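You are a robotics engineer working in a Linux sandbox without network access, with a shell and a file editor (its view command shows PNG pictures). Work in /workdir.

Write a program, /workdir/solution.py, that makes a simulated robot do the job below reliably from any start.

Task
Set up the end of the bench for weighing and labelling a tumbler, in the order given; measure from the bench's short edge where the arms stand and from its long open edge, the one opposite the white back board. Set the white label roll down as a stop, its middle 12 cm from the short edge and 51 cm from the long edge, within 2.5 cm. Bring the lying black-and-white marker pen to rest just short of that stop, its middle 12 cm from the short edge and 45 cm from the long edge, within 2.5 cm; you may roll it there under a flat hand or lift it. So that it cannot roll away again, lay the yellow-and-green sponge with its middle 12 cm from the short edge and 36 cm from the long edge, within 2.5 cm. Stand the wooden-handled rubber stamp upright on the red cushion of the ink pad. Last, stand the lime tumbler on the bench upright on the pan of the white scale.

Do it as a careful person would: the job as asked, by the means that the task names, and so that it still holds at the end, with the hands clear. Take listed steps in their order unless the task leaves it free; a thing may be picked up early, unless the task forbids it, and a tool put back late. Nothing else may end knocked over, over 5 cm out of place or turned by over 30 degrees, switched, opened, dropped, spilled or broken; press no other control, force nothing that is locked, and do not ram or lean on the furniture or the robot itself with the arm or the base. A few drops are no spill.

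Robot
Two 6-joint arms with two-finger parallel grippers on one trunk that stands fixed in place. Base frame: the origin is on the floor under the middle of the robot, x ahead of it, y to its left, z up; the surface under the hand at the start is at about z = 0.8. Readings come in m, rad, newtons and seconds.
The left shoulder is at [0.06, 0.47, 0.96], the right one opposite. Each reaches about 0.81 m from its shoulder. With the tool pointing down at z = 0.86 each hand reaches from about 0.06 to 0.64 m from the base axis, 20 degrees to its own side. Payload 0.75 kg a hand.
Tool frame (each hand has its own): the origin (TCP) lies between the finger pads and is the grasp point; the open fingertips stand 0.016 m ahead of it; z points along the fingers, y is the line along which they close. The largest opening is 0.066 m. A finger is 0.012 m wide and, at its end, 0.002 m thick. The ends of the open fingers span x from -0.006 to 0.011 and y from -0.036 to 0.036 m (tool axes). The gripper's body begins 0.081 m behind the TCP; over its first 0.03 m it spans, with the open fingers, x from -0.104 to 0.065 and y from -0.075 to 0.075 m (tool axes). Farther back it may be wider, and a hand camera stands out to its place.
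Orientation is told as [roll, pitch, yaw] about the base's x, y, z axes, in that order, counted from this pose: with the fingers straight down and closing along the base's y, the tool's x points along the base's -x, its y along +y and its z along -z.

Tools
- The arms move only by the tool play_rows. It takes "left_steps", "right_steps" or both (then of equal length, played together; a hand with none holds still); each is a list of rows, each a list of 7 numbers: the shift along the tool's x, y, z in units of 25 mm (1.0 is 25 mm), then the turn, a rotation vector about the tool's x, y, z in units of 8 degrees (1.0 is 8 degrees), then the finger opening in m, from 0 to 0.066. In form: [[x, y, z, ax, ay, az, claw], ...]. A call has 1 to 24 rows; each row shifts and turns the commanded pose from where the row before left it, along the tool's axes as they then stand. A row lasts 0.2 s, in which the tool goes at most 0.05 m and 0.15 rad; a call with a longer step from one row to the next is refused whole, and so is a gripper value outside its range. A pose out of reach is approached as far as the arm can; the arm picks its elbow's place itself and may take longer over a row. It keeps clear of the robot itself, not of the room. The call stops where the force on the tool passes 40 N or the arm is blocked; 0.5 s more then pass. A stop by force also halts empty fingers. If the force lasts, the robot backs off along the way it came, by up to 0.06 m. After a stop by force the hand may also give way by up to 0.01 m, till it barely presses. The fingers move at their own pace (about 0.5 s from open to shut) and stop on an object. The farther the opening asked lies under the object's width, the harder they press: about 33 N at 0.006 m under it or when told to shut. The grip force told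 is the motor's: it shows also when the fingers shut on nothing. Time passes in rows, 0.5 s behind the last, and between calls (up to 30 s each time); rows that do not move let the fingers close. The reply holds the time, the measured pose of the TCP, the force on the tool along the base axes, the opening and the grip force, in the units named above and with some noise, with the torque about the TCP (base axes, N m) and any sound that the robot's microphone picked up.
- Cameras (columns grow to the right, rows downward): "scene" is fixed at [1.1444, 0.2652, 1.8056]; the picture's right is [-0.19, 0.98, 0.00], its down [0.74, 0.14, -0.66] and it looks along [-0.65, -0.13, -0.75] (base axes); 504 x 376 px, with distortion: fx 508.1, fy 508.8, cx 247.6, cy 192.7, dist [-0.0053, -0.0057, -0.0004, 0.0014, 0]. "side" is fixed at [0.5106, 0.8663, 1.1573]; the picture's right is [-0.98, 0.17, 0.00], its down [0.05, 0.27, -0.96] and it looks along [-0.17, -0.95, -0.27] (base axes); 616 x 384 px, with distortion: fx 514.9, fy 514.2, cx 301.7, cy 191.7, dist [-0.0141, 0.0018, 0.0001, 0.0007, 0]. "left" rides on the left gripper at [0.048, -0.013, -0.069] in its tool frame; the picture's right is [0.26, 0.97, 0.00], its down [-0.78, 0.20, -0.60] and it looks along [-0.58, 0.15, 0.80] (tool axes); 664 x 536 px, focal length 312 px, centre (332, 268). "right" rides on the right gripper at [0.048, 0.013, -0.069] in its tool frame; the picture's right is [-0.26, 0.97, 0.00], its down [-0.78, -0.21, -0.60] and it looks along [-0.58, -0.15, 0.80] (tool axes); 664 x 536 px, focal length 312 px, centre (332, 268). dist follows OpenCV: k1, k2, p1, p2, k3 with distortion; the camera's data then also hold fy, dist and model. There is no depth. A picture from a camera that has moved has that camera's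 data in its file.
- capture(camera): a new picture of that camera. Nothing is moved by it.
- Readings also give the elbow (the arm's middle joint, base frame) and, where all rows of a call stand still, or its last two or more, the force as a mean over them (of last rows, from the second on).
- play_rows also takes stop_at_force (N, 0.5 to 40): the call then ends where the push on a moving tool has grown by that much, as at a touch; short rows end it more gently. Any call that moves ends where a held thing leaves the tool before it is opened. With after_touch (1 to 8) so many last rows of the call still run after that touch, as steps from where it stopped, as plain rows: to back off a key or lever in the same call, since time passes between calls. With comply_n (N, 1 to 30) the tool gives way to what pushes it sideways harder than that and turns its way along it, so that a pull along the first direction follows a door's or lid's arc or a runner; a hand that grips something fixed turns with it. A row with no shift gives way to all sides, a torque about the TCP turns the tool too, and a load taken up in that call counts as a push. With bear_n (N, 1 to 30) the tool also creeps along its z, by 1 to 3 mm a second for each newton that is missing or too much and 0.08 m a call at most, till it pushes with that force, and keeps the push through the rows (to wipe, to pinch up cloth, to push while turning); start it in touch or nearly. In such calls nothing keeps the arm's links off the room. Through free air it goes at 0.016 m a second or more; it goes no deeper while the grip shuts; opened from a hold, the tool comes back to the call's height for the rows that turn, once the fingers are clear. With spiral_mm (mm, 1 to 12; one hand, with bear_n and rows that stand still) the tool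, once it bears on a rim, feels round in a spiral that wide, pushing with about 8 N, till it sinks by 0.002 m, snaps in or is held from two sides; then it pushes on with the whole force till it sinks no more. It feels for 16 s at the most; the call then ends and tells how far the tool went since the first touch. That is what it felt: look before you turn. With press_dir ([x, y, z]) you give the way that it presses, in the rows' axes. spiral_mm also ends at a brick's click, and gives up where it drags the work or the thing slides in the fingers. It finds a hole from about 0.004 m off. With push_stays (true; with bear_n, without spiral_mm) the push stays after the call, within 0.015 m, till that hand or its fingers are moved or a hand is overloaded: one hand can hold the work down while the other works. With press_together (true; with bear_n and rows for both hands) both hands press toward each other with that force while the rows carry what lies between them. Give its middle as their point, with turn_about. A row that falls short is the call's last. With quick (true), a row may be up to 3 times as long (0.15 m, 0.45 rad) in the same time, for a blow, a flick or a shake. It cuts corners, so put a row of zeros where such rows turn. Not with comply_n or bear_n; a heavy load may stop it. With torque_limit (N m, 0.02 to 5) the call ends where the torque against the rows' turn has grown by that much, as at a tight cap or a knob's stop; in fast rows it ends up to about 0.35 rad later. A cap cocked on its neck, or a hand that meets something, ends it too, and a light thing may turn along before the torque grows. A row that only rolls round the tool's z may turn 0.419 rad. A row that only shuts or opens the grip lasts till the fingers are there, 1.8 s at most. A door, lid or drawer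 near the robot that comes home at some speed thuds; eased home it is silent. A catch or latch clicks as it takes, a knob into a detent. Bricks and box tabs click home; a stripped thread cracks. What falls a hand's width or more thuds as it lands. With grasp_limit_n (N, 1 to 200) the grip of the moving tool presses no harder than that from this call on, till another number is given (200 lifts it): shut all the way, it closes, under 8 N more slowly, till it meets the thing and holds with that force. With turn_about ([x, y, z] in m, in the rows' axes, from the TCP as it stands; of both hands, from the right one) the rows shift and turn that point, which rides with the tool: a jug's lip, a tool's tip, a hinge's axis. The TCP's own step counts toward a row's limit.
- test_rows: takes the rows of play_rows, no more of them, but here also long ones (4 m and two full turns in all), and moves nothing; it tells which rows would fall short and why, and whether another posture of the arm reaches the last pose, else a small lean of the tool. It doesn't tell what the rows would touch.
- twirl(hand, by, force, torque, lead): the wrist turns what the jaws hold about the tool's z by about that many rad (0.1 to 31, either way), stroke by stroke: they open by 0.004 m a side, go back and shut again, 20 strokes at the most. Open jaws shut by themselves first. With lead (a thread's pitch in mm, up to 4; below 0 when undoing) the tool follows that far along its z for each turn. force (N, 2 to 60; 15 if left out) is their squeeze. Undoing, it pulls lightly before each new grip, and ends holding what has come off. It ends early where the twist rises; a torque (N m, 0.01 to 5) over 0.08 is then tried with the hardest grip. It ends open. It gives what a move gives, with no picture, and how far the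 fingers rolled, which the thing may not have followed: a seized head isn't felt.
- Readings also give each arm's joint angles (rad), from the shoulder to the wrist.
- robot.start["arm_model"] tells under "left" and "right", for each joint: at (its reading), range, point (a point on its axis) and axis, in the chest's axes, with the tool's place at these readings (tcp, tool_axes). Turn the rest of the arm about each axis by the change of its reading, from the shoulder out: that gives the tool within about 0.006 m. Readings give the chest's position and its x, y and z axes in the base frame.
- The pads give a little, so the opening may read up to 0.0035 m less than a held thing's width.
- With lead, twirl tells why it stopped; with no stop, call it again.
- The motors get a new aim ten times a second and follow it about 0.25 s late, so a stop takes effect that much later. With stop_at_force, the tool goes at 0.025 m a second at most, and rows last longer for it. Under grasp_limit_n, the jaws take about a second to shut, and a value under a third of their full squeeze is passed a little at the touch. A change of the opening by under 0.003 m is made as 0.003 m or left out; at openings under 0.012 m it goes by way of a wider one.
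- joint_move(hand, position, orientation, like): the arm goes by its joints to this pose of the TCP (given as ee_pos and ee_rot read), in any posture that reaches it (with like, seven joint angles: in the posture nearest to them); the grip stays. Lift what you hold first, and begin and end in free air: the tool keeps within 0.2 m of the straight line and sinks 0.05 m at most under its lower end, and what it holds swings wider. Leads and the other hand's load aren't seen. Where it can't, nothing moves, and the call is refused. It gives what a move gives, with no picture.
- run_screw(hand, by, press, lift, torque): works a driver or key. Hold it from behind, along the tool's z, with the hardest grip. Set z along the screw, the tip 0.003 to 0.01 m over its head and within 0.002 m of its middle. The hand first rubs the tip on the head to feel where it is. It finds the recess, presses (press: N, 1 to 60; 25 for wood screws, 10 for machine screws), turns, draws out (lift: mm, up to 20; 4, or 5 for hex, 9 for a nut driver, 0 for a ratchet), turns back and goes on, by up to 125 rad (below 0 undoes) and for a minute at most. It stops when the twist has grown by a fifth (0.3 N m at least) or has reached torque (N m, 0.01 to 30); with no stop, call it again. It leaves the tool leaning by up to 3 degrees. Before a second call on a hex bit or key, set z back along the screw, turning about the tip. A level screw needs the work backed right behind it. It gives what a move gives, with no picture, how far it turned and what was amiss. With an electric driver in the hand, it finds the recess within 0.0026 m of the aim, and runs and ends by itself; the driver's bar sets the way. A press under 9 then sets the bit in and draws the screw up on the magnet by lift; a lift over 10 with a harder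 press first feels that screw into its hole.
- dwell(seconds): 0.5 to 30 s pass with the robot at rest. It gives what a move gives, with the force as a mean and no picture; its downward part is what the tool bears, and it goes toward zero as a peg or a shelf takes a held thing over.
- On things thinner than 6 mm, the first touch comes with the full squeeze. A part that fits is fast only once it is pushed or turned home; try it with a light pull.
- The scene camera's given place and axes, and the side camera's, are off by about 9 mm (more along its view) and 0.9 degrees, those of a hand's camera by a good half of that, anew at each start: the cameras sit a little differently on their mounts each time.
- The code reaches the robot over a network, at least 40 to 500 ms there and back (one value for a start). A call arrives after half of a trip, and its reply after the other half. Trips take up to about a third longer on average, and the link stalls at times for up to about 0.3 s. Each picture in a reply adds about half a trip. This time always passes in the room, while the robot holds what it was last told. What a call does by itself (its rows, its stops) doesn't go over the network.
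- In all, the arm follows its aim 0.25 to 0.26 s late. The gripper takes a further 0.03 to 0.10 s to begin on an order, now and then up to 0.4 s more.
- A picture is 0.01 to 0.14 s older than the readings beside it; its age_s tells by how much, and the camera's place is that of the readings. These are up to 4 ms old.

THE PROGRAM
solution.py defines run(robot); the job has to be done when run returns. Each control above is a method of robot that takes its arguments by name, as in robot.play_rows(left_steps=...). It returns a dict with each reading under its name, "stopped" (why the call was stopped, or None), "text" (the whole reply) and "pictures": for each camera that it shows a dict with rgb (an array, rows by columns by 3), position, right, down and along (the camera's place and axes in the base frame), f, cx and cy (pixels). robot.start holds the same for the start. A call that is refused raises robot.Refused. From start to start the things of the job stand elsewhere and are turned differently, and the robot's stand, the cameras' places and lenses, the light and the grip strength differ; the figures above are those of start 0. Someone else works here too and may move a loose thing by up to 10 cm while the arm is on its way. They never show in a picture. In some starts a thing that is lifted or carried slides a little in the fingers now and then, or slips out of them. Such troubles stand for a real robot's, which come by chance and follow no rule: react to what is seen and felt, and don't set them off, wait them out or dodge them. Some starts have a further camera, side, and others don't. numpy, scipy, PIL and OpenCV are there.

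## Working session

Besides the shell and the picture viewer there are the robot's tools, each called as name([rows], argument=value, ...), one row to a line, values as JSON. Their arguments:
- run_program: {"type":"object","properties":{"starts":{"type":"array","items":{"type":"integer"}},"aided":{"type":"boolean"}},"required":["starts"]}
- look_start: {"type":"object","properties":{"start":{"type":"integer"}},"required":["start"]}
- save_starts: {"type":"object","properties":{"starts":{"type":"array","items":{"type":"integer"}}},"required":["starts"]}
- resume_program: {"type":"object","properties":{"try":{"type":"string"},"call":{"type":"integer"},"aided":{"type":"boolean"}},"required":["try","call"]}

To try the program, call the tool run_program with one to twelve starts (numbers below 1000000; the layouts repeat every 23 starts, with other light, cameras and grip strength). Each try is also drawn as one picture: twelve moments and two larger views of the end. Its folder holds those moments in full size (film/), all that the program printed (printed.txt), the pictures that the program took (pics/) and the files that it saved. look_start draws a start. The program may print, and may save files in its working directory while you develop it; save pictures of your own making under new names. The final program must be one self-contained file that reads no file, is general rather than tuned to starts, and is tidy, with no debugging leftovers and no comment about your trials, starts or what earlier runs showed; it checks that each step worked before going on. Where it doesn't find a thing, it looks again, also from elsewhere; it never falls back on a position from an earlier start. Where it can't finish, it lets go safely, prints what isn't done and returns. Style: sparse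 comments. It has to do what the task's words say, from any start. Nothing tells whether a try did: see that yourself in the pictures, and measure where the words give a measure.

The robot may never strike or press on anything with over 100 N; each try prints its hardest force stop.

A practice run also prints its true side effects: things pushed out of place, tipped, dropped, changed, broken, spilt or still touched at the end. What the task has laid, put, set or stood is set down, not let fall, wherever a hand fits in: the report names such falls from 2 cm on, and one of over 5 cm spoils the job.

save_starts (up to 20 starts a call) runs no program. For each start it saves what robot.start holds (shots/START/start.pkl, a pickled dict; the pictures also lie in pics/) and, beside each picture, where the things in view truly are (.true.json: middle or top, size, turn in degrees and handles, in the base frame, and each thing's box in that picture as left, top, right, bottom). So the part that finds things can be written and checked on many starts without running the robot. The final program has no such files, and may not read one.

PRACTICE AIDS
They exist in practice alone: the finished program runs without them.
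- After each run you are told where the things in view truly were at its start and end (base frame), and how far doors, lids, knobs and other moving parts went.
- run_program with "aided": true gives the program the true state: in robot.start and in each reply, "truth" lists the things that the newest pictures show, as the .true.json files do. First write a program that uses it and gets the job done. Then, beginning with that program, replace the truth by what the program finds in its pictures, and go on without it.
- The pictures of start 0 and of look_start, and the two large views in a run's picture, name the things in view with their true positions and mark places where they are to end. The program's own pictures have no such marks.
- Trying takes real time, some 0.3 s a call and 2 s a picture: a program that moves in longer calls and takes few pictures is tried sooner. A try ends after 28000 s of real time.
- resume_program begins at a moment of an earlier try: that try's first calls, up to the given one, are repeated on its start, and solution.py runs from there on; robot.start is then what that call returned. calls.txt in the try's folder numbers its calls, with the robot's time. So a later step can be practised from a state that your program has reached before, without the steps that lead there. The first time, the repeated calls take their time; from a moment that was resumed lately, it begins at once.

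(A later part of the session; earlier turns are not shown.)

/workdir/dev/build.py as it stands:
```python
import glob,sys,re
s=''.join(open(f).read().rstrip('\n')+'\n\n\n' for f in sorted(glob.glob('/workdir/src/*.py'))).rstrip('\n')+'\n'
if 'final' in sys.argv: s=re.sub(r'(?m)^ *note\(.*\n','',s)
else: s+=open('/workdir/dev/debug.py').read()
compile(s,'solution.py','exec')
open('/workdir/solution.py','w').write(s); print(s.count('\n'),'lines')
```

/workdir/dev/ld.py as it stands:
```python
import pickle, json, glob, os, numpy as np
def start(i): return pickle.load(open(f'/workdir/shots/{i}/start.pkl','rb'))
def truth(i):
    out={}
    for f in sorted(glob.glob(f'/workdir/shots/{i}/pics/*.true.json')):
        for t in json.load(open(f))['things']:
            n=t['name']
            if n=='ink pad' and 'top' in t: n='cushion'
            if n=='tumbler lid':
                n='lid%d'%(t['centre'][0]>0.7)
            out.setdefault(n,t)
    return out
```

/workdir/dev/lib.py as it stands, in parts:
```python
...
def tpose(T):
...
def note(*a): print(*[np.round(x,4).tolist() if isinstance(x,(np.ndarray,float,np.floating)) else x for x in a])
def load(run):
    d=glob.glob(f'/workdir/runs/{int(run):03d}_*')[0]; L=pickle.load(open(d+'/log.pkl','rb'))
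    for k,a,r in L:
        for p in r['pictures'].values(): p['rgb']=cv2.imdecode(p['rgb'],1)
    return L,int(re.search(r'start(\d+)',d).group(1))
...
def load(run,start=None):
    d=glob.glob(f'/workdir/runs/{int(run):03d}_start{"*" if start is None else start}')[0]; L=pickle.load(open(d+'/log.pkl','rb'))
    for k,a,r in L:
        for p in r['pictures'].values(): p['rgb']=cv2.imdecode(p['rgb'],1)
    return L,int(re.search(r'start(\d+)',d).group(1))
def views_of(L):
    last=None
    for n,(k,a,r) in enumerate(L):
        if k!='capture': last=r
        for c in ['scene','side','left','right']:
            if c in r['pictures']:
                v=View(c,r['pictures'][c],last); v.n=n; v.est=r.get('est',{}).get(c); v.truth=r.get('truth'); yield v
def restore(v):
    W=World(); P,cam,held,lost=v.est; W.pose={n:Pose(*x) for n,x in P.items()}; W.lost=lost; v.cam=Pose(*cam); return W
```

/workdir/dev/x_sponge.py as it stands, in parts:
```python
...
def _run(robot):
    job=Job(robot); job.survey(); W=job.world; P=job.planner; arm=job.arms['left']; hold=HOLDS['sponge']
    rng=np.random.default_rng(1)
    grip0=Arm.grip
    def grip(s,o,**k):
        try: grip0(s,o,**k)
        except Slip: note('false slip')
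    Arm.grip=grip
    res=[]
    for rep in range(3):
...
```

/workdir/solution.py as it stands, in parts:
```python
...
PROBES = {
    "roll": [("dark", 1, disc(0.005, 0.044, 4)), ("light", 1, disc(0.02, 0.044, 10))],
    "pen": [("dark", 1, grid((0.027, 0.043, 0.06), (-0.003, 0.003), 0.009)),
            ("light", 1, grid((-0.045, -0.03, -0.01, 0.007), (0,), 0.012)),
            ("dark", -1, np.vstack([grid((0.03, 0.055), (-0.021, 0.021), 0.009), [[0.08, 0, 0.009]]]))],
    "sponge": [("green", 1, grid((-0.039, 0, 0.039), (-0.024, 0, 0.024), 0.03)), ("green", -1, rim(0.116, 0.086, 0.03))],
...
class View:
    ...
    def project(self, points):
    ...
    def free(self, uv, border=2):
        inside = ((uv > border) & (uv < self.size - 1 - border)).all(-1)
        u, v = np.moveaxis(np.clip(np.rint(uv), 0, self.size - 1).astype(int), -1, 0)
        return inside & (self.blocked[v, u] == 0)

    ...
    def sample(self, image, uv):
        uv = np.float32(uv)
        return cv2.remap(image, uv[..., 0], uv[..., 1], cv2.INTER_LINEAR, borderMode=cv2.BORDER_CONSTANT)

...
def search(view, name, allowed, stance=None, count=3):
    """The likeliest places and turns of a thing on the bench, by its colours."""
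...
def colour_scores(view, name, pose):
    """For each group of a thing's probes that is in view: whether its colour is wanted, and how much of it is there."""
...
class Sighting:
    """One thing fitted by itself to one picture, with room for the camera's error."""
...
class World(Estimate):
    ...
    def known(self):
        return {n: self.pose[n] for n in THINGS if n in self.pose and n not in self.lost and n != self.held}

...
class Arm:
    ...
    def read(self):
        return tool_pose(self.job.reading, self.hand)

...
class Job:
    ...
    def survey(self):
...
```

View /workdir/dev/a.png

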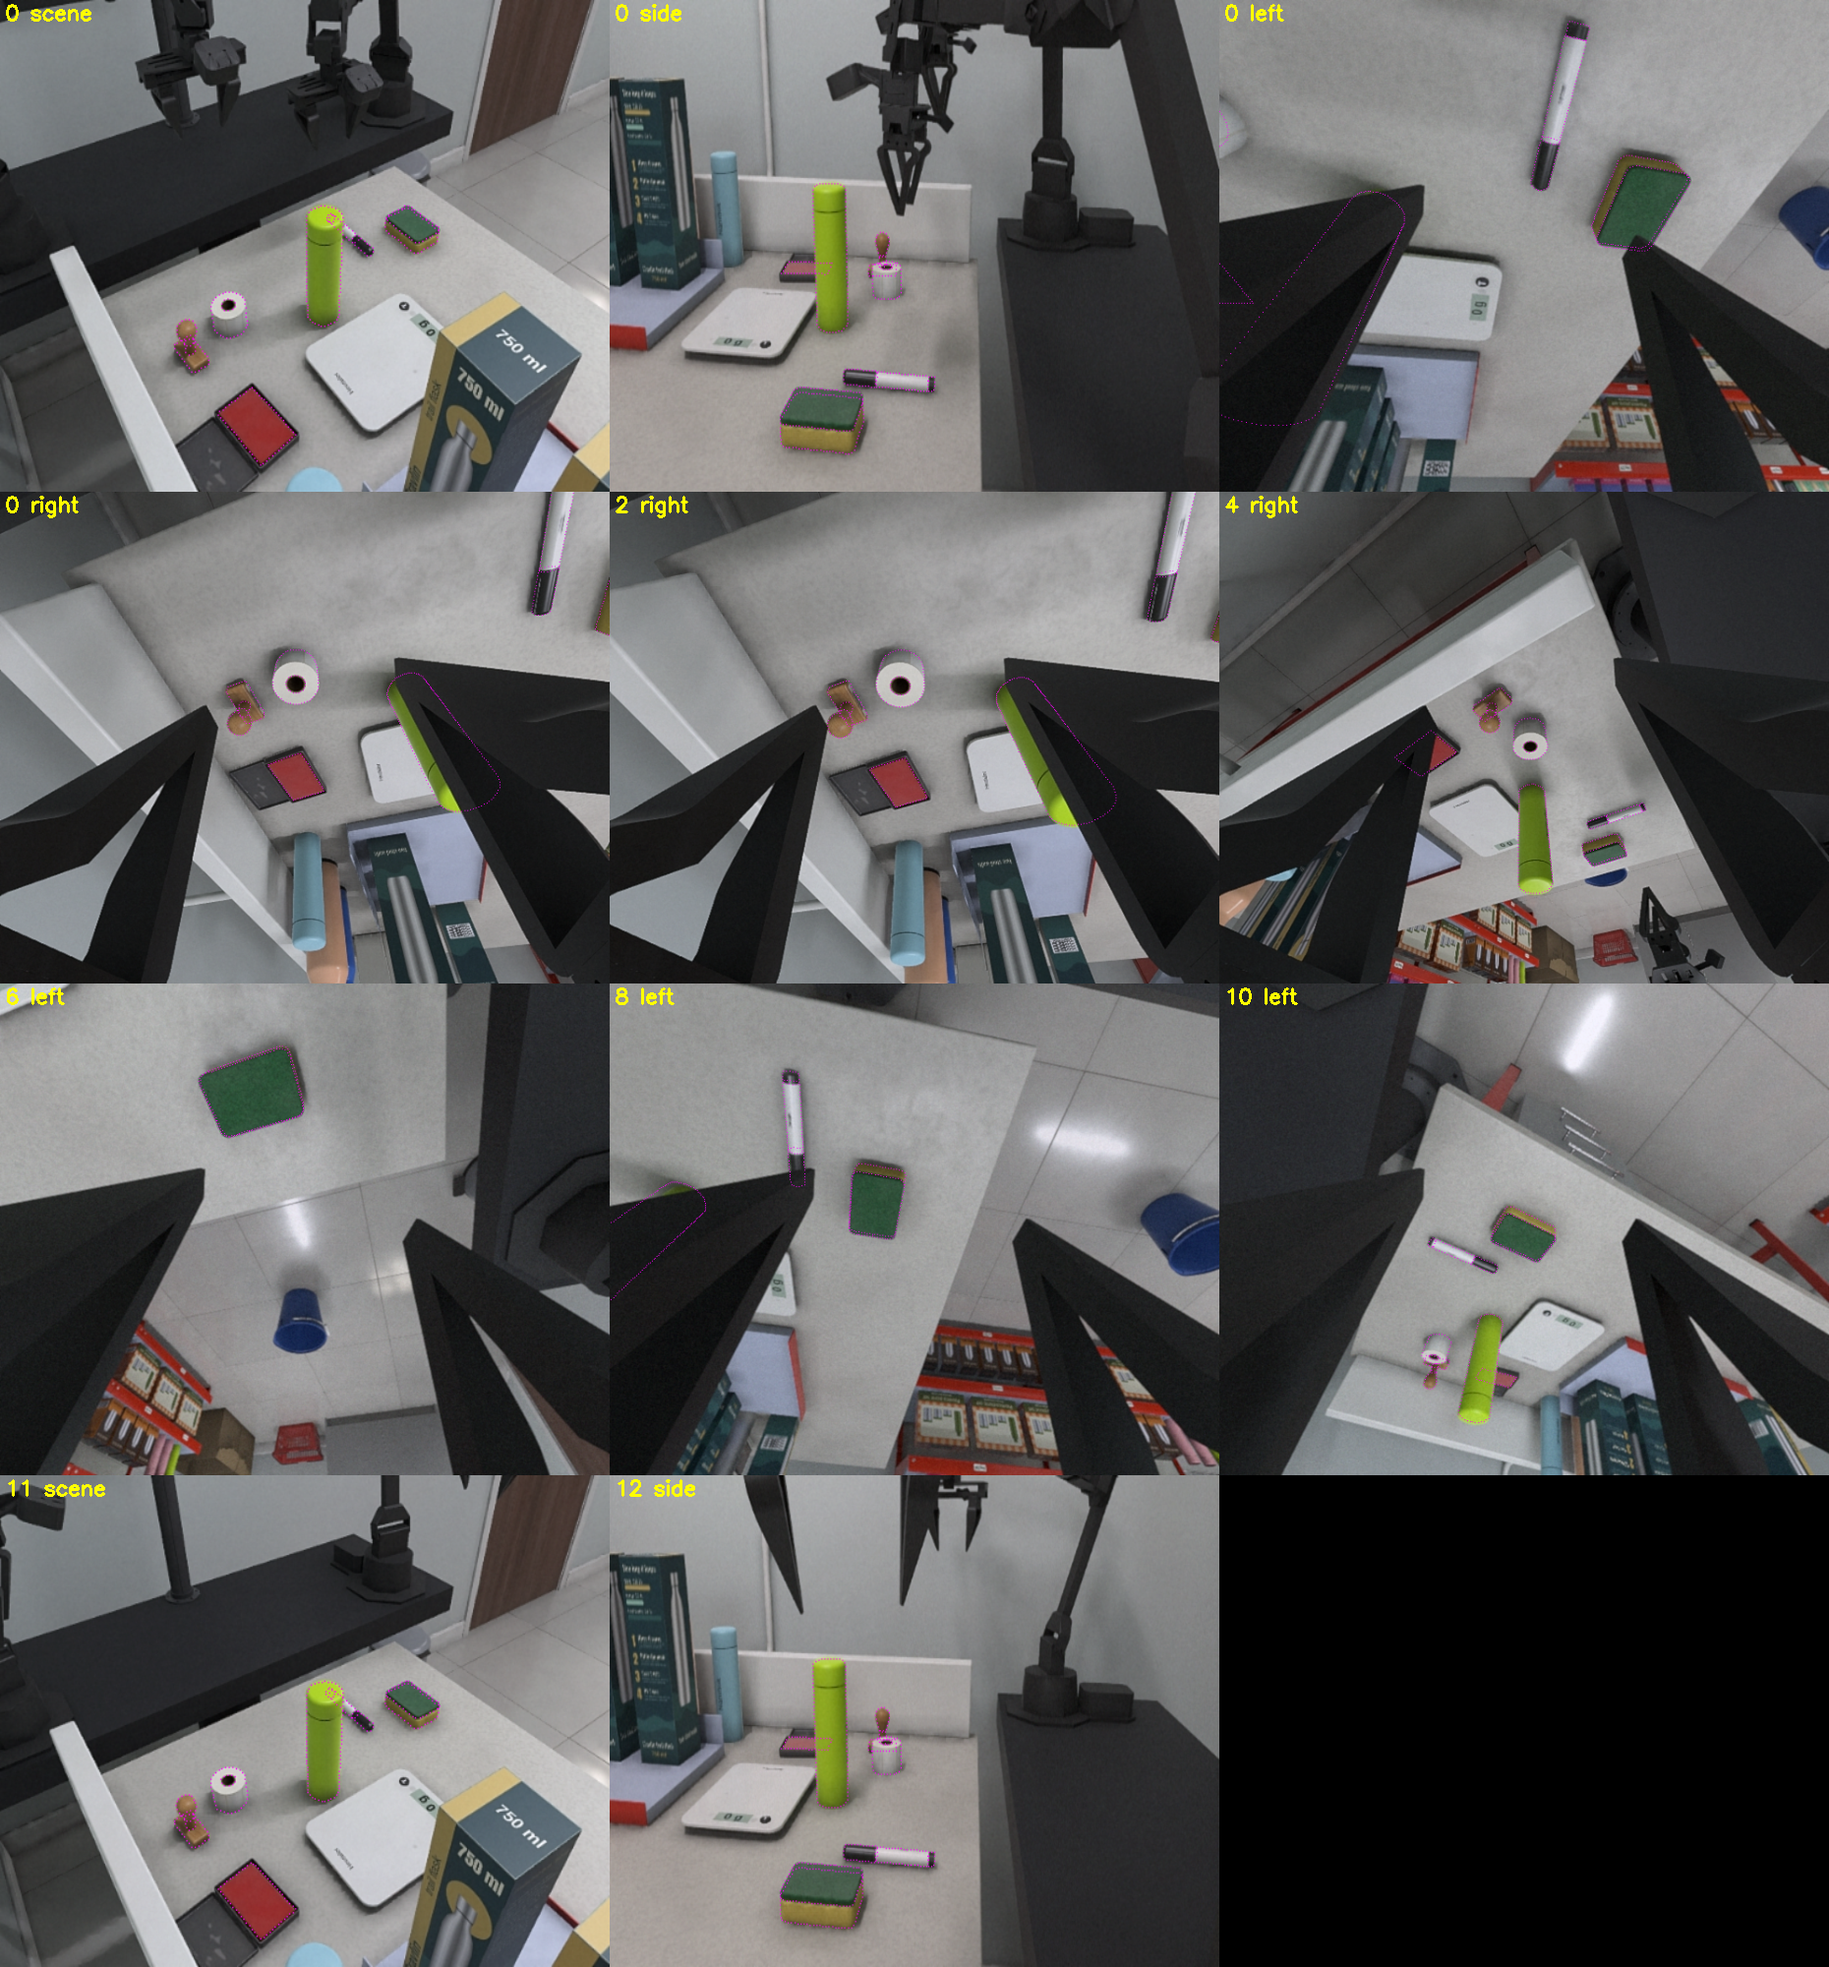

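```bash
cd /workdir && python - <<'E'
s=open('dev/x_sponge.py').read()
s=s.replace("    res=[]\n","""    move0=Arm.move
    def move(s,path,*a,**k):
        for _ in range(3):
            try: return move0(s,path,*a,**k)
            except Slip: note('false slip in move')
    Arm.move=move
    res=[]
""").replace("job=Job(robot); job.survey()","job=Job(robot); job.find=lambda *a:None; job.survey()")
open('dev/x_sponge.py','w').write(s)
E
python dev/build.py && cat dev/x_sponge.py >> solution.py; cat dev/t3.py; python - <<'E'
exec(open('/workdir/dev/lib.py').read())
L,_=load(10,16)
T=tpose(truth(16))['scale']
for v in views_of(L):
    W=restore(v); W.mount={}
    uv,d=v.project(T(PROBES['scale'][0][2]))
    if not v.free(uv).all(): continue
    px=v.sample(v.im,uv[None])[0]; w=v.sample(v.im,v.project(T(PROBES['scale'][1][2]))[0][None])[0]
    print(v.n,v.name,np.median(px,0).round(2),np.median(w,0).round(2),[(s,round(float(x),2)) for s,x in colour_scores(v,'scale',T)],[(round(s,2),(1000*(p.p-T.p)[:2]).round()) for s,p in search(v,'scale',lambda p:np.ones(p.shape[:-1],bool))])
    s=Sighting(v,'scale',T,W.known(),0.05); print('     ',s.support,s.shown,s.colour,s.strain,s.quality)
E
```

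```text
1478 lines
exec(open('/workdir/dev/lib.py').read())
import time
for i in range(int(sys.argv[1]),int(sys.argv[2])):
    s=start(i); T=tpose(truth(i)); t0=time.time()
    W=World(s); out=[]; V=[]
    for cam in ['scene','side','left','right']:
        v=View(cam,s['pictures'][cam],s); seen=W.observe(v); V.append(v)
        out.append(''.join((n[:2].upper() if n in v.fresh else n[:2]) for n in THINGS if n in seen))
    W.lines=[]; ok=W.find_bench([v for v in V if v.name!='side'])
    b='%s %.1f'%(np.round(1000*(W.pose['bench'].p-bench_true(i))[:2]),np.degrees(W.pose['bench'].yaw)) if ok else 'NO'
    print(i,' '.join('%-14s'%o for o in out),' '.join(('%d,%d'%tuple(1000*(W.pose[n].p-T[n].p)[:2]) if n in W.pose else '--') for n in THINGS),'|',b,[(round(l[2],2),round(l[3],2)) for l in W.lines].__repr__().replace('np.float64',''),'%.1fs'%(time.time()-t0))
0 scene [0.73 0.69 0.54] [1.36 1.37 1.4 ] [(1, 0.16), (1, 0.78), (-1, 0.93), (-1, -0.63)] [(0.59, array([-214.,  319.])), (0.58, array([-241.,  358.])), (0.54, array([-109.,  283.]))]
      0.8416666666666666 1.0 0.24150384962558746 1.0731737258534126 0.9168047319998334
0 side [0.96 1.02 0.97] [1.29 1.26 1.27] [(1, -0.04), (1, 1.0), (-1, -0.57), (-1, -1.0)] [(0.57, array([-310.,  214.])), (0.54, array([-139.,  214.])), (0.5, array([-235.,  205.]))]
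      1.0 0.9916666666666667 -0.009260055422782899 0.21008046104573191 0.9920943686099722
0 left [1.14 1.17 1.18] [1.15 1.18 1.19] [(1, -0.13), (1, 0.11), (-1, 0.89), (-1, -0.47)] [(0.34, array([275.,  22.])), (0.31, array([-7., 10.])), (0.3, array([299.,   1.]))]
      0.9696969696969698 0.825 0.26498156785964966 1.8775790058814945 1.0381380167232
0 right [0.21 0.22 0.22] [0.81 0.92 0.56] [(1, -1.0), (1, 0.08), (-1, -1.0), (-1, -1.0)] [(0.59, array([ 221., -392.])), (0.52, array([ 170., -374.])), (0.5, array([ 251., -404.]))]
      0.27472527472527475 0.7583333333333333 -1.0 0.2770517954411342 -0.13081576118354796
2 right [0.17 0.18 0.18] [0.94 1.02 0.8 ] [(1, -1.0), (1, 0.13), (-1, -1.0), (-1, -1.0)] [(0.56, array([ 215., -392.])), (0.52, array([ 185., -383.])), (0.51, array([ 152., -368.]))]
      0.3058823529411765 0.7083333333333333 -1.0 0.24958050943343277 -0.09910925724749219
4 right [1.   1.06 1.02] [1.23 1.24 1.26] [(1, 0.38), (1, 1.0), (-1, -0.74)] [(0.53, array([-139.,  268.])), (0.49, array([-67., 253.])), (0.44, array([-142.,  238.]))]
      1.0 0.5962643678160919 0.5406420230865479 0.23122260579205806 1.211632357118778
8 left [0.59 0.68 0.64] [0.18 0.18 0.18] [(1, -0.18), (1, -1.0), (-1, -1.0), (-1, -0.54)] [(0.32, array([ 62., 160.])), (0.31, array([242.,  73.])), (0.27, array([80., 79.]))]
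      0.39908256880733944 0.9083333333333333 -0.9900906880696615 1.4962510964718847 -0.02687872834996286
10 left [1.01 1.11 1.08] [1.31 1.34 1.36] [(1, 0.48), (1, 1.0), (-1, 0.43), (-1, -0.87)] [(0.44, array([ 134., -137.])), (0.42, array([173.,  -5.])), (0.41, array([ 164., -188.]))]
      0.9818239795918368 0.9824561403508771 0.02674160897731781 0.39091911991155737 0.9847022407845327
11 scene [1.02 1.12 1.07] [1.35 1.36 1.39] [(1, 0.48), (1, 0.78), (-1, 0.13), (-1, -1.0)] [(0.6, array([-214.,  361.])), (0.58, array([-190.,  322.])), (0.55, array([  2., 172.]))]
      0.8500000000000001 1.0 0.28405457735061646 0.14684206874694838 0.9606849895653077
12 side [1.02 1.05 1.01] [1.3  1.28 1.28] [(1, -0.37), (1, 1.0), (-1, -0.26), (-1, -1.0)] [(0.58, array([-310.,  217.])), (0.54, array([-139.,  217.])), (0.52, array([-235.,  208.]))]
      1.0 0.9916666666666667 -0.24489903450012207 0.1982770655078312 0.8980748448897946
```

run_program(starts=[3,16], aided=true)

```text
start 3: the program ran to its end; ended at 626 s after 312 calls; force stops 0; side effects: none; picture: runs/011_start3/film.png
truly, at the start (base frame, m): label roll middle [0.395, -0.317, 0.822], turned 14.0 degrees; marker pen middle [0.431, 0.001, 0.809], turned 0.0 degrees; sponge middle [0.427, 0.164, 0.816]; rubber stamp middle [0.472, -0.252, 0.839], turned 116.0 degrees; ink pad top [0.655, -0.299, 0.814], turned -57.0 degrees; lime travel tumbler middle [0.491, -0.109, 0.897], turned 90.0 degrees; kitchen scale pan top [0.652, -0.048, 0.818], turned -180.0 degrees; tumbler lid middle [0.491, -0.109, 0.985], turned 90.0 degrees; kitchen scale tare button middle [0.597, 0.056, 0.819], slid to -0.0 (shut 0.0, open 0.002); ink pad middle [0.685, -0.279, 0.808], turned -57.0 degrees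; kitchen scale middle [0.652, -0.03, 0.809], turned -180.0 degrees; tumbler lid middle [0.827, -0.3, 0.985], turned 180.0 degrees
truly, at the end (base frame, m): label roll middle [0.395, -0.317, 0.822], turned 14.0 degrees; marker pen middle [0.431, 0.001, 0.809], turned 0.0 degrees; sponge middle [0.432, 0.176, 0.833]; rubber stamp middle [0.472, -0.252, 0.839], turned 116.0 degrees; ink pad top [0.655, -0.299, 0.814], turned -57.0 degrees; lime travel tumbler middle [0.491, -0.109, 0.897], turned 90.0 degrees; kitchen scale pan top [0.652, -0.048, 0.818], turned -180.0 degrees; tumbler lid middle [0.491, -0.109, 0.985], turned 90.0 degrees; kitchen scale tare button middle [0.597, 0.056, 0.819], slid to -0.0 (shut 0.0, open 0.002); kitchen scale middle [0.652, -0.03, 0.809], turned -180.0 degrees
truly, parts that move: kitchen scale tare button slides from 0 (shut) to 2 (open) mm: -0 at the start, -0 to -0 on the way, -0 at the end; top drawer unit drawer slides from 0 (shut) to 455 (open) mm: 0 at the start, 0 to 0 on the way, 0 at the end
h 0.019 ang 90 v 0.01 p 10 lift 0.831 open 0.0661 [[0, 1, 0, 0]]
h 0.019 ang 25 v 0.01 p 10 lift 0.831 open 0.0661 [[-1, 2, 0, 0]]
h 0.027 ang 90 v 0.01 p 10 lift 0.830 open 0.0655 [[0, 1, 0, 0]]
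h 0.027 ang 20 v 0.01 p 10 lift 0.830 open 0.0661 [[-19, 3, 9, 18], [-16, -3, 15, 30], [-1, -1, 11, 21], [24, -9, 0, 0]]
h 0.019 ang 90 v 0.045 p 10 lift 0.831 open 0.0661 [[-1, 3, 0, 0]]
h 0.019 ang -25 v 0.01 p 10 lift 0.832 open 0.0661 [[2, 0, 0, 0]]
h 0.019 ang 90 v 0.01 p 30 lift 0.829 open 0.0661 [[0, -1, 0, 0]]
h 0.019 ang 25 v 0.01 p 30 lift 0.831 open 0.0658 [[0, 1, 0, 0]]
h 0.027 ang 90 v 0.01 p 30 lift 0.829 open 0.0658 [[0, 0, 0, 0]]
take the fingers did not get the sponge
take the sponge is not where it was
take the sponge is not where it was
take the sponge is not where it was
take the sponge is not where it was
take the sponge is not where it was
take the sponge is not where it was
take the sponge is not where it was
take the sponge is not where it was
calls 312 pictures 93 cpu 35

start 16: the program ran to its end; ended at 785 s after 455 calls; force stops 0; side effects: none; picture: runs/011_start16/film.png
truly, at the start (base frame, m): label roll middle [0.418, -0.2, 0.822], turned -135.0 degrees; marker pen middle [0.365, 0.101, 0.809], turned 0.0 degrees; sponge middle [0.434, 0.207, 0.816]; rubber stamp middle [0.441, -0.284, 0.839], turned -174.0 degrees; ink pad top [0.605, -0.26, 0.814], turned -173.0 degrees; lime travel tumbler middle [0.493, -0.058, 0.897], turned -79.0 degrees; kitchen scale pan top [0.628, -0.048, 0.818], turned -180.0 degrees; tumbler lid middle [0.493, -0.058, 0.985], turned -79.0 degrees; kitchen scale tare button middle [0.573, 0.056, 0.819], slid to -0.0 (shut 0.0, open 0.002); kitchen scale middle [0.628, -0.03, 0.809], turned -180.0 degrees; ink pad middle [0.609, -0.295, 0.808], turned -173.0 degrees
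truly, at the end (base frame, m): label roll middle [0.418, -0.2, 0.822], turned -135.0 degrees; marker pen middle [0.365, 0.101, 0.809], turned 0.0 degrees; sponge middle [0.436, 0.211, 0.816]; rubber stamp middle [0.441, -0.284, 0.839], turned -174.0 degrees; ink pad top [0.605, -0.26, 0.814], turned -173.0 degrees; lime travel tumbler middle [0.493, -0.058, 0.897], turned -79.0 degrees; kitchen scale pan top [0.628, -0.048, 0.818], turned -180.0 degrees; kitchen scale tare button middle [0.573, 0.056, 0.819], slid to -0.0 (shut 0.0, open 0.002); tumbler lid middle [0.493, -0.058, 0.985], turned -79.0 degrees; kitchen scale middle [0.628, -0.03, 0.809], turned -180.0 degrees
truly, parts that move: kitchen scale tare button slides from 0 (shut) to 2 (open) mm: -0 at the start, -0 to -0 on the way, -0 at the end
h 0.019 ang 90 v 0.01 p 10 lift 0.832 open 0.066 [[0, -1, 13, 20], [-3, 0, 0, 0]]
h 0.019 ang 25 v 0.01 p 10 lift 0.832 open 0.0658 [[0, 0, 0, 0]]
h 0.027 ang 90 v 0.01 p 10 lift 0.830 open 0.066 [[0, -5, 9, 18], [-3, -1, 0, 0]]
h 0.027 ang 20 v 0.01 p 10 lift 0.830 open 0.066 [[-24, 3, 9, 17], [-20, -3, 11, 20], [13, 0, 0, 0]]
h 0.019 ang 90 v 0.045 p 10 lift 0.831 open 0.066 [[0, 2, 0, 0]]
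h 0.019 ang -25 v 0.01 p 10 lift 0.831 open 0.066 [[1, 0, 0, 0]]
h 0.019 ang 90 v 0.01 p 30 lift 0.831 open 0.0658 [[0, -1, 0, 0]]
h 0.019 ang 25 v 0.01 p 30 lift 0.830 open 0.0659 [[-1, -1, 0, 0]]
h 0.027 ang 90 v 0.01 p 30 lift 0.833 open 0.066 [[0, 0, 0, 0]]
h 0.027 ang 20 v 0.01 p 30 lift 0.829 open 0.066 [[-2, 0, 0, 0]]
h 0.019 ang 90 v 0.045 p 30 lift 0.831 open 0.066 [[0, 2, 0, 0]]
h 0.019 ang -25 v 0.01 p 30 lift 0.830 open 0.066 [[1, 0, 0, 0]]
h 0.019 ang 90 v 0.01 p 20 lift 0.832 open 0.066 [[0, -1, 0, 0]]
h 0.019 ang 25 v 0.01 p 20 lift 0.831 open 0.066 [[-1, 0, 0, 0]]
h 0.027 ang 90 v 0.01 p 20 lift 0.829 open 0.0659 [[-1, -8, 0, -1]]
h 0.027 ang 20 v 0.01 p 20 lift 0.830 open 0.0659 [[-1, 0, 0, 0]]
h 0.019 ang 90 v 0.045 p 20 lift 0.831 open 0.066 [[0, 2, 0, 0]]
h 0.019 ang -25 v 0.01 p 20 lift 0.830 open 0.066 [[1, 0, 0, 0]]
calls 455 pictures 133 cpu 37
```

```bash
cd /workdir && ls -la . src dev && wc -l src/*.py && cat src/a_geo.py src/b_shapes.py
```

```text
.:
total 108
drwxr-xr-x  8 agent agent  4096 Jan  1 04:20 .
drwxr-xr-x 22 root  root   4096 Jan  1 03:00 ..
drwxr-xr-x  2 agent agent  4096 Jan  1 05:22 dev
drwxr-xr-x  2 agent agent  4096 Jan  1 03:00 pics
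drwxr-xr-x 32 agent agent  4096 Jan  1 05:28 runs
drwxr-xr-x 42 agent agent  4096 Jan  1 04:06 shots
-rw-r--r--  1 agent agent 75196 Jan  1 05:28 solution.py
drwxr-xr-x  2 agent agent  4096 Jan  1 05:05 src
drwxr-xr-x  3 agent agent  4096 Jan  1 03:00 start0

dev:
total 21484
drwxr-xr-x 2 agent agent    4096 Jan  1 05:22 .
drwxr-xr-x 8 agent agent    4096 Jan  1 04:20 ..
-rw-r--r-- 1 agent agent 4672304 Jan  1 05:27 a.png
-rw-r--r-- 1 agent agent 1727615 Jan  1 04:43 b.png
-rw-r--r-- 1 agent agent    1400 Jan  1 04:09 boxfit.py
-rw-r--r-- 1 agent agent     343 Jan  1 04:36 build.py
-rw-r--r-- 1 agent agent    1285 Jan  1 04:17 col.py
-rw-r--r-- 1 agent agent    1658 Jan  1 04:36 debug.py
-rw-r--r-- 1 agent agent    3833 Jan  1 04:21 fing.py
-rw-r--r-- 1 agent agent    1668 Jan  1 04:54 fr.py
-rw-r--r-- 1 agent agent    1201 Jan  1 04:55 fr2.py
-rw-r--r-- 1 agent agent     471 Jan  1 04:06 ld.py
-rw-r--r-- 1 agent agent 3320659 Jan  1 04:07 left0.png
-rw-r--r-- 1 agent agent    3064 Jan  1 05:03 lib.py
-rw-r--r-- 1 agent agent     592 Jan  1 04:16 mont.py
-rw-r--r-- 1 agent agent 3140552 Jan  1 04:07 right0.png
-rw-r--r-- 1 agent agent 3258171 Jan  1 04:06 scene0.png
-rw-r--r-- 1 agent agent 3243049 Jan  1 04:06 scene1.png
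-rw-r--r-- 1 agent agent     602 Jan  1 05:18 sh.py
-rw-r--r-- 1 agent agent 2515217 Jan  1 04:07 side0.png
-rw-r--r-- 1 agent agent     393 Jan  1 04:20 t1.py
-rw-r--r-- 1 agent agent     490 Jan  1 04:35 t10.py
-rw-r--r-- 1 agent agent    1133 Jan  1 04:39 t11.py
-rw-r--r-- 1 agent agent    1230 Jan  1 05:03 t12.py
-rw-r--r-- 1 agent agent     744 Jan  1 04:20 t2.py
-rw-r--r-- 1 agent agent     850 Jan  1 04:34 t3.py
-rw-r--r-- 1 agent agent    1722 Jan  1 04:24 t4.py
-rw-r--r-- 1 agent agent    1521 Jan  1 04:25 t5.py
-rw-r--r-- 1 agent agent    1345 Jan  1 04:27 t6.py
-rw-r--r-- 1 agent agent     763 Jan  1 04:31 t7.py
-rw-r--r-- 1 agent agent     680 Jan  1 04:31 t8.py
-rw-r--r-- 1 agent agent     381 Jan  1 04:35 t9.py
-rw-r--r-- 1 agent agent     575 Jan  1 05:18 tr.py
-rw-r--r-- 1 agent agent    2586 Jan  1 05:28 x_sponge.py

src:
total 96
drwxr-xr-x 2 agent agent  4096 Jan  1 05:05 .
drwxr-xr-x 8 agent agent  4096 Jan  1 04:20 ..
-rw-r--r-- 1 agent agent  1590 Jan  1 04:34 a_geo.py
-rw-r--r-- 1 agent agent  4999 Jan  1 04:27 b_shapes.py
-rw-r--r-- 1 agent agent  9298 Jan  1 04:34 c_view.py
-rw-r--r-- 1 agent agent 22448 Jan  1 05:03 d_world.py
-rw-r--r-- 1 agent agent 10398 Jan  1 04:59 e_plan.py
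-rw-r--r-- 1 agent agent  4772 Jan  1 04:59 f_arm.py
-rw-r--r-- 1 agent agent 17445 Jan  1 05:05 g_job.py
   68 src/a_geo.py
   93 src/b_shapes.py
  186 src/c_view.py
  452 src/d_world.py
  189 src/e_plan.py
   96 src/f_arm.py
  357 src/g_job.py
 1441 total
import cv2
import numpy as np
from scipy.interpolate import BSpline
from scipy.ndimage import maximum_filter1d
from scipy.spatial import ConvexHull
from scipy.spatial.transform import Rotation

TOP = 0.8
OPEN = 0.066
UP = np.array([0.0, 0.0, 1.0])
TOOL_DOWN = np.diag([-1.0, 1.0, -1.0])
HANDS = ("left", "right")
rad = np.radians


def rot(v):
    return Rotation.from_rotvec(v).as_matrix()


def rotvec(m):
    return Rotation.from_matrix(m).as_rotvec()


def rot_z(a):
    c, s = np.cos(a), np.sin(a)
    return np.array([[c, -s, 0.0], [s, c, 0.0], [0.0, 0.0, 1.0]])


def norm(v):
    return np.linalg.norm(v, axis=-1)


def wrap(a, period=2 * np.pi):
    return (a + period / 2) % period - period / 2


class Pose:
    def __init__(self, p=(0, 0, 0), R=None):
        self.p = np.array(p, float)
        self.R = np.eye(3) if R is None else np.array(R, float)

    def __call__(self, points):
        return np.asarray(points) @ self.R.T + self.p

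    def __mul__(self, other):
        return Pose(self(other.p), self.R @ other.R)

    def inv(self):
        return Pose(-self.p @ self.R, self.R.T)

    def nudged(self, d):
        return Pose(self.p + d[:3], rot(d[3:]) @ self.R)

    def shifted(self, d):
        return Pose(self.p + d, self.R)

    def to(self, other):
        return np.r_[other.p - self.p, rotvec(other.R @ self.R.T)]

    @property
    def yaw(self):
        return np.arctan2(self.R[1, 0], self.R[0, 0])


def tool_pose(reading, hand):
    return Pose(reading[hand + "_ee_pos"], Rotation.from_euler("xyz", reading[hand + "_ee_rot"]).as_matrix() @ TOOL_DOWN)


# ---------------------------------------------------------------- shapes

def disc(r, z, n=40, at=(0, 0)):
    a = np.arange(n) * 2 * np.pi / n
    return np.c_[at[0] + r * np.cos(a), at[1] + r * np.sin(a), np.full(n, z)]


def plate(lx, ly, z, corner=0.001, at=(0, 0)):
    a = (np.arange(4)[:, None] + np.linspace(0, 1, 5)).ravel() * np.pi / 2
    sx, sy = np.repeat([1, -1, -1, 1], 5), np.repeat([1, 1, -1, -1], 5)
    return np.c_[at[0] + sx * (lx / 2 - corner) + corner * np.cos(a),
                 at[1] + sy * (ly / 2 - corner) + corner * np.sin(a), np.full(20, z)]


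def lathe(*profile, n=40):
    return np.vstack([disc(r, z, n) for r, z in profile])


def rod(*profile):
    return lathe(*profile, n=24)[:, [2, 0, 1]] + [0, 0, 0.009]


def grid(xs, ys, z):
    return np.array([[x, y, z] for x in xs for y in ys], float)


def rim(lx, ly, z):
    return np.vstack([grid((-0.3 * lx, 0, 0.3 * lx), (-ly / 2, ly / 2), z), grid((-lx / 2, lx / 2), (-0.2 * ly, 0.2 * ly), z)])


class Part:
    """A convex piece of a thing whose outline shows as a step in one colour channel."""

    def __init__(self, points, channel, slack=0.0005, above=-1.0, weight=1.0):
        self.points, self.channel, self.slack, self.above, self.weight = points, channel, slack, above, weight
        self.planes = None
        if np.ptp(points, axis=0).min() > 1e-4:
            self.planes = np.unique(ConvexHull(points).equations.round(6), axis=0)


def finger_cut(side, opening, back):
    """Corners of a finger's cross-section, so far back from its tip."""
    xs = (-0.0015 - 0.348 * back, 0.0085 + 0.205 * back)
    ys = np.array([0.0001 + 0.093 * back, 0.0018 + 0.424 * back]) + opening / 2
    return grid(xs, side * ys, TIP - back)


TIP = 0.0165
BOARD_FROM_EDGE = 0.73

PARTS = {
    "roll": [Part(disc(0.0123, 0.044), "dark", 0.0003),
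             Part(lathe((0.029, 0), (0.029, 0.044)), "light", above=0.0435, weight=0.5)],
    "pen": [Part(rod((0.009, 0.0195), (0.009, 0.0655), (0.007, 0.0675)), "dark"),
            Part(rod((0.008, -0.0675), (0.008, -0.0585)), "dark", weight=0.6),
            Part(rod((0.0085, -0.0585), (0.0085, 0.0195)), "light", 0.001, weight=0.4)],
    "sponge": [Part(np.vstack([plate(0.0955, 0.0655, 0.0255, 0.009), plate(0.0955, 0.0655, 0.030, 0.009),
                               plate(0.094, 0.064, 0.0314, 0.009), plate(0.0915, 0.0615, 0.032, 0.007)]), "green"),
               Part(np.vstack([plate(0.092, 0.062, 0, 0.007), plate(0.096, 0.066, 0.002, 0.009),
                               plate(0.096, 0.066, 0.0245, 0.009)]), "yellow", 0.001, weight=0.3)],
    "stamp": [Part(np.vstack([plate(0.061, 0.031, 0.0045, 0.003), plate(0.061, 0.031, 0.014, 0.003),
                              plate(0.057, 0.027, 0.0165, 0.002)]), "wood"),
              Part(lathe((0.0072, 0.036), (0.0135, 0.054), (0.015, 0.060), (0.015, 0.065), (0.013, 0.071),
                         (0.008, 0.076), (0.001, 0.078), n=24), "wood"),
              Part(lathe((0.008, 0.017), (0.007, 0.036), n=16), "wood", weight=0.2)],
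    "pad": [Part(plate(0.1015, 0.0635, 0.014, 0.002), "red", 0.001)],
    "tumbler": [Part(lathe((0.025, 0), (0.028, 0.004), (0.028, 0.195), (0.027, 0.198), (0.024, 0.2)), "lime")],
    "scale": [Part(np.vstack([plate(0.17, 0.22, 0.012, 0.02), plate(0.17, 0.22, 0.016, 0.02),
                              plate(0.166, 0.216, 0.018, 0.018)]), "light", 0.001),
              Part(disc(0.009, 0.02, 24, (-0.055, 0.086)), "dark", 0.001, weight=0.5),
              Part(plate(0.06, 0.024, 0.0183, at=(0, 0.086)), "dim", 0.001, weight=0.5)],
}
THINGS = tuple(PARTS)

# For the coarse search: (colour class, wanted or not, points on or around the thing).
PROBES = {
    "roll": [("dark", 1, disc(0.005, 0.044, 4)), ("light", 1, disc(0.02, 0.044, 10))],
    "pen": [("dark", 1, grid((0.027, 0.043, 0.06), (-0.003, 0.003), 0.009)),
            ("light", 1, grid((-0.045, -0.03, -0.01, 0.007), (0,), 0.012)),
            ("dark", -1, np.vstack([grid((0.03, 0.055), (-0.021, 0.021), 0.009), [[0.08, 0, 0.009]]]))],
    "sponge": [("green", 1, grid((-0.039, 0, 0.039), (-0.024, 0, 0.024), 0.03)), ("green", -1, rim(0.116, 0.086, 0.03))],
    "stamp": [("wood", 1, disc(0.008, 0.063, 4)), ("wood", 1, grid((-0.025, 0, 0.025), (-0.009, 0.009), 0.016)),
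              ("wood", -1, disc(0.048, 0.016, 8))],
    "pad": [("red", 1, grid((-0.042, 0, 0.042), (-0.023, 0, 0.023), 0.014)), ("red", -1, rim(0.13, 0.092, 0.014))],
    "tumbler": [("lime", 1, lathe((0.02, 0.008), (0.02, 0.07), n=6)), ("lime", 1, lathe((0.02, 0.13), (0.02, 0.192), n=6))],
    "scale": [("lcd", 1, grid((-0.025, -0.02, 0, 0.02, 0.025), (0.079, 0.093), 0.018)),
              ("light", 1, grid((-0.07, 0, 0.07), (-0.07, -0.02, 0.04), 0.018)),
              ("light", -1, disc(0.005, 0.018, 4, (-0.055, 0.086))),
              ("lcd", -1, rim(0.076, 0.04, 0.018) + [0, 0.086, 0])],
}
PERIOD = {"roll": 0, "tumbler": 0, "pen": 2 * np.pi, "scale": 2 * np.pi, "sponge": np.pi, "stamp": np.pi, "pad": np.pi}
```

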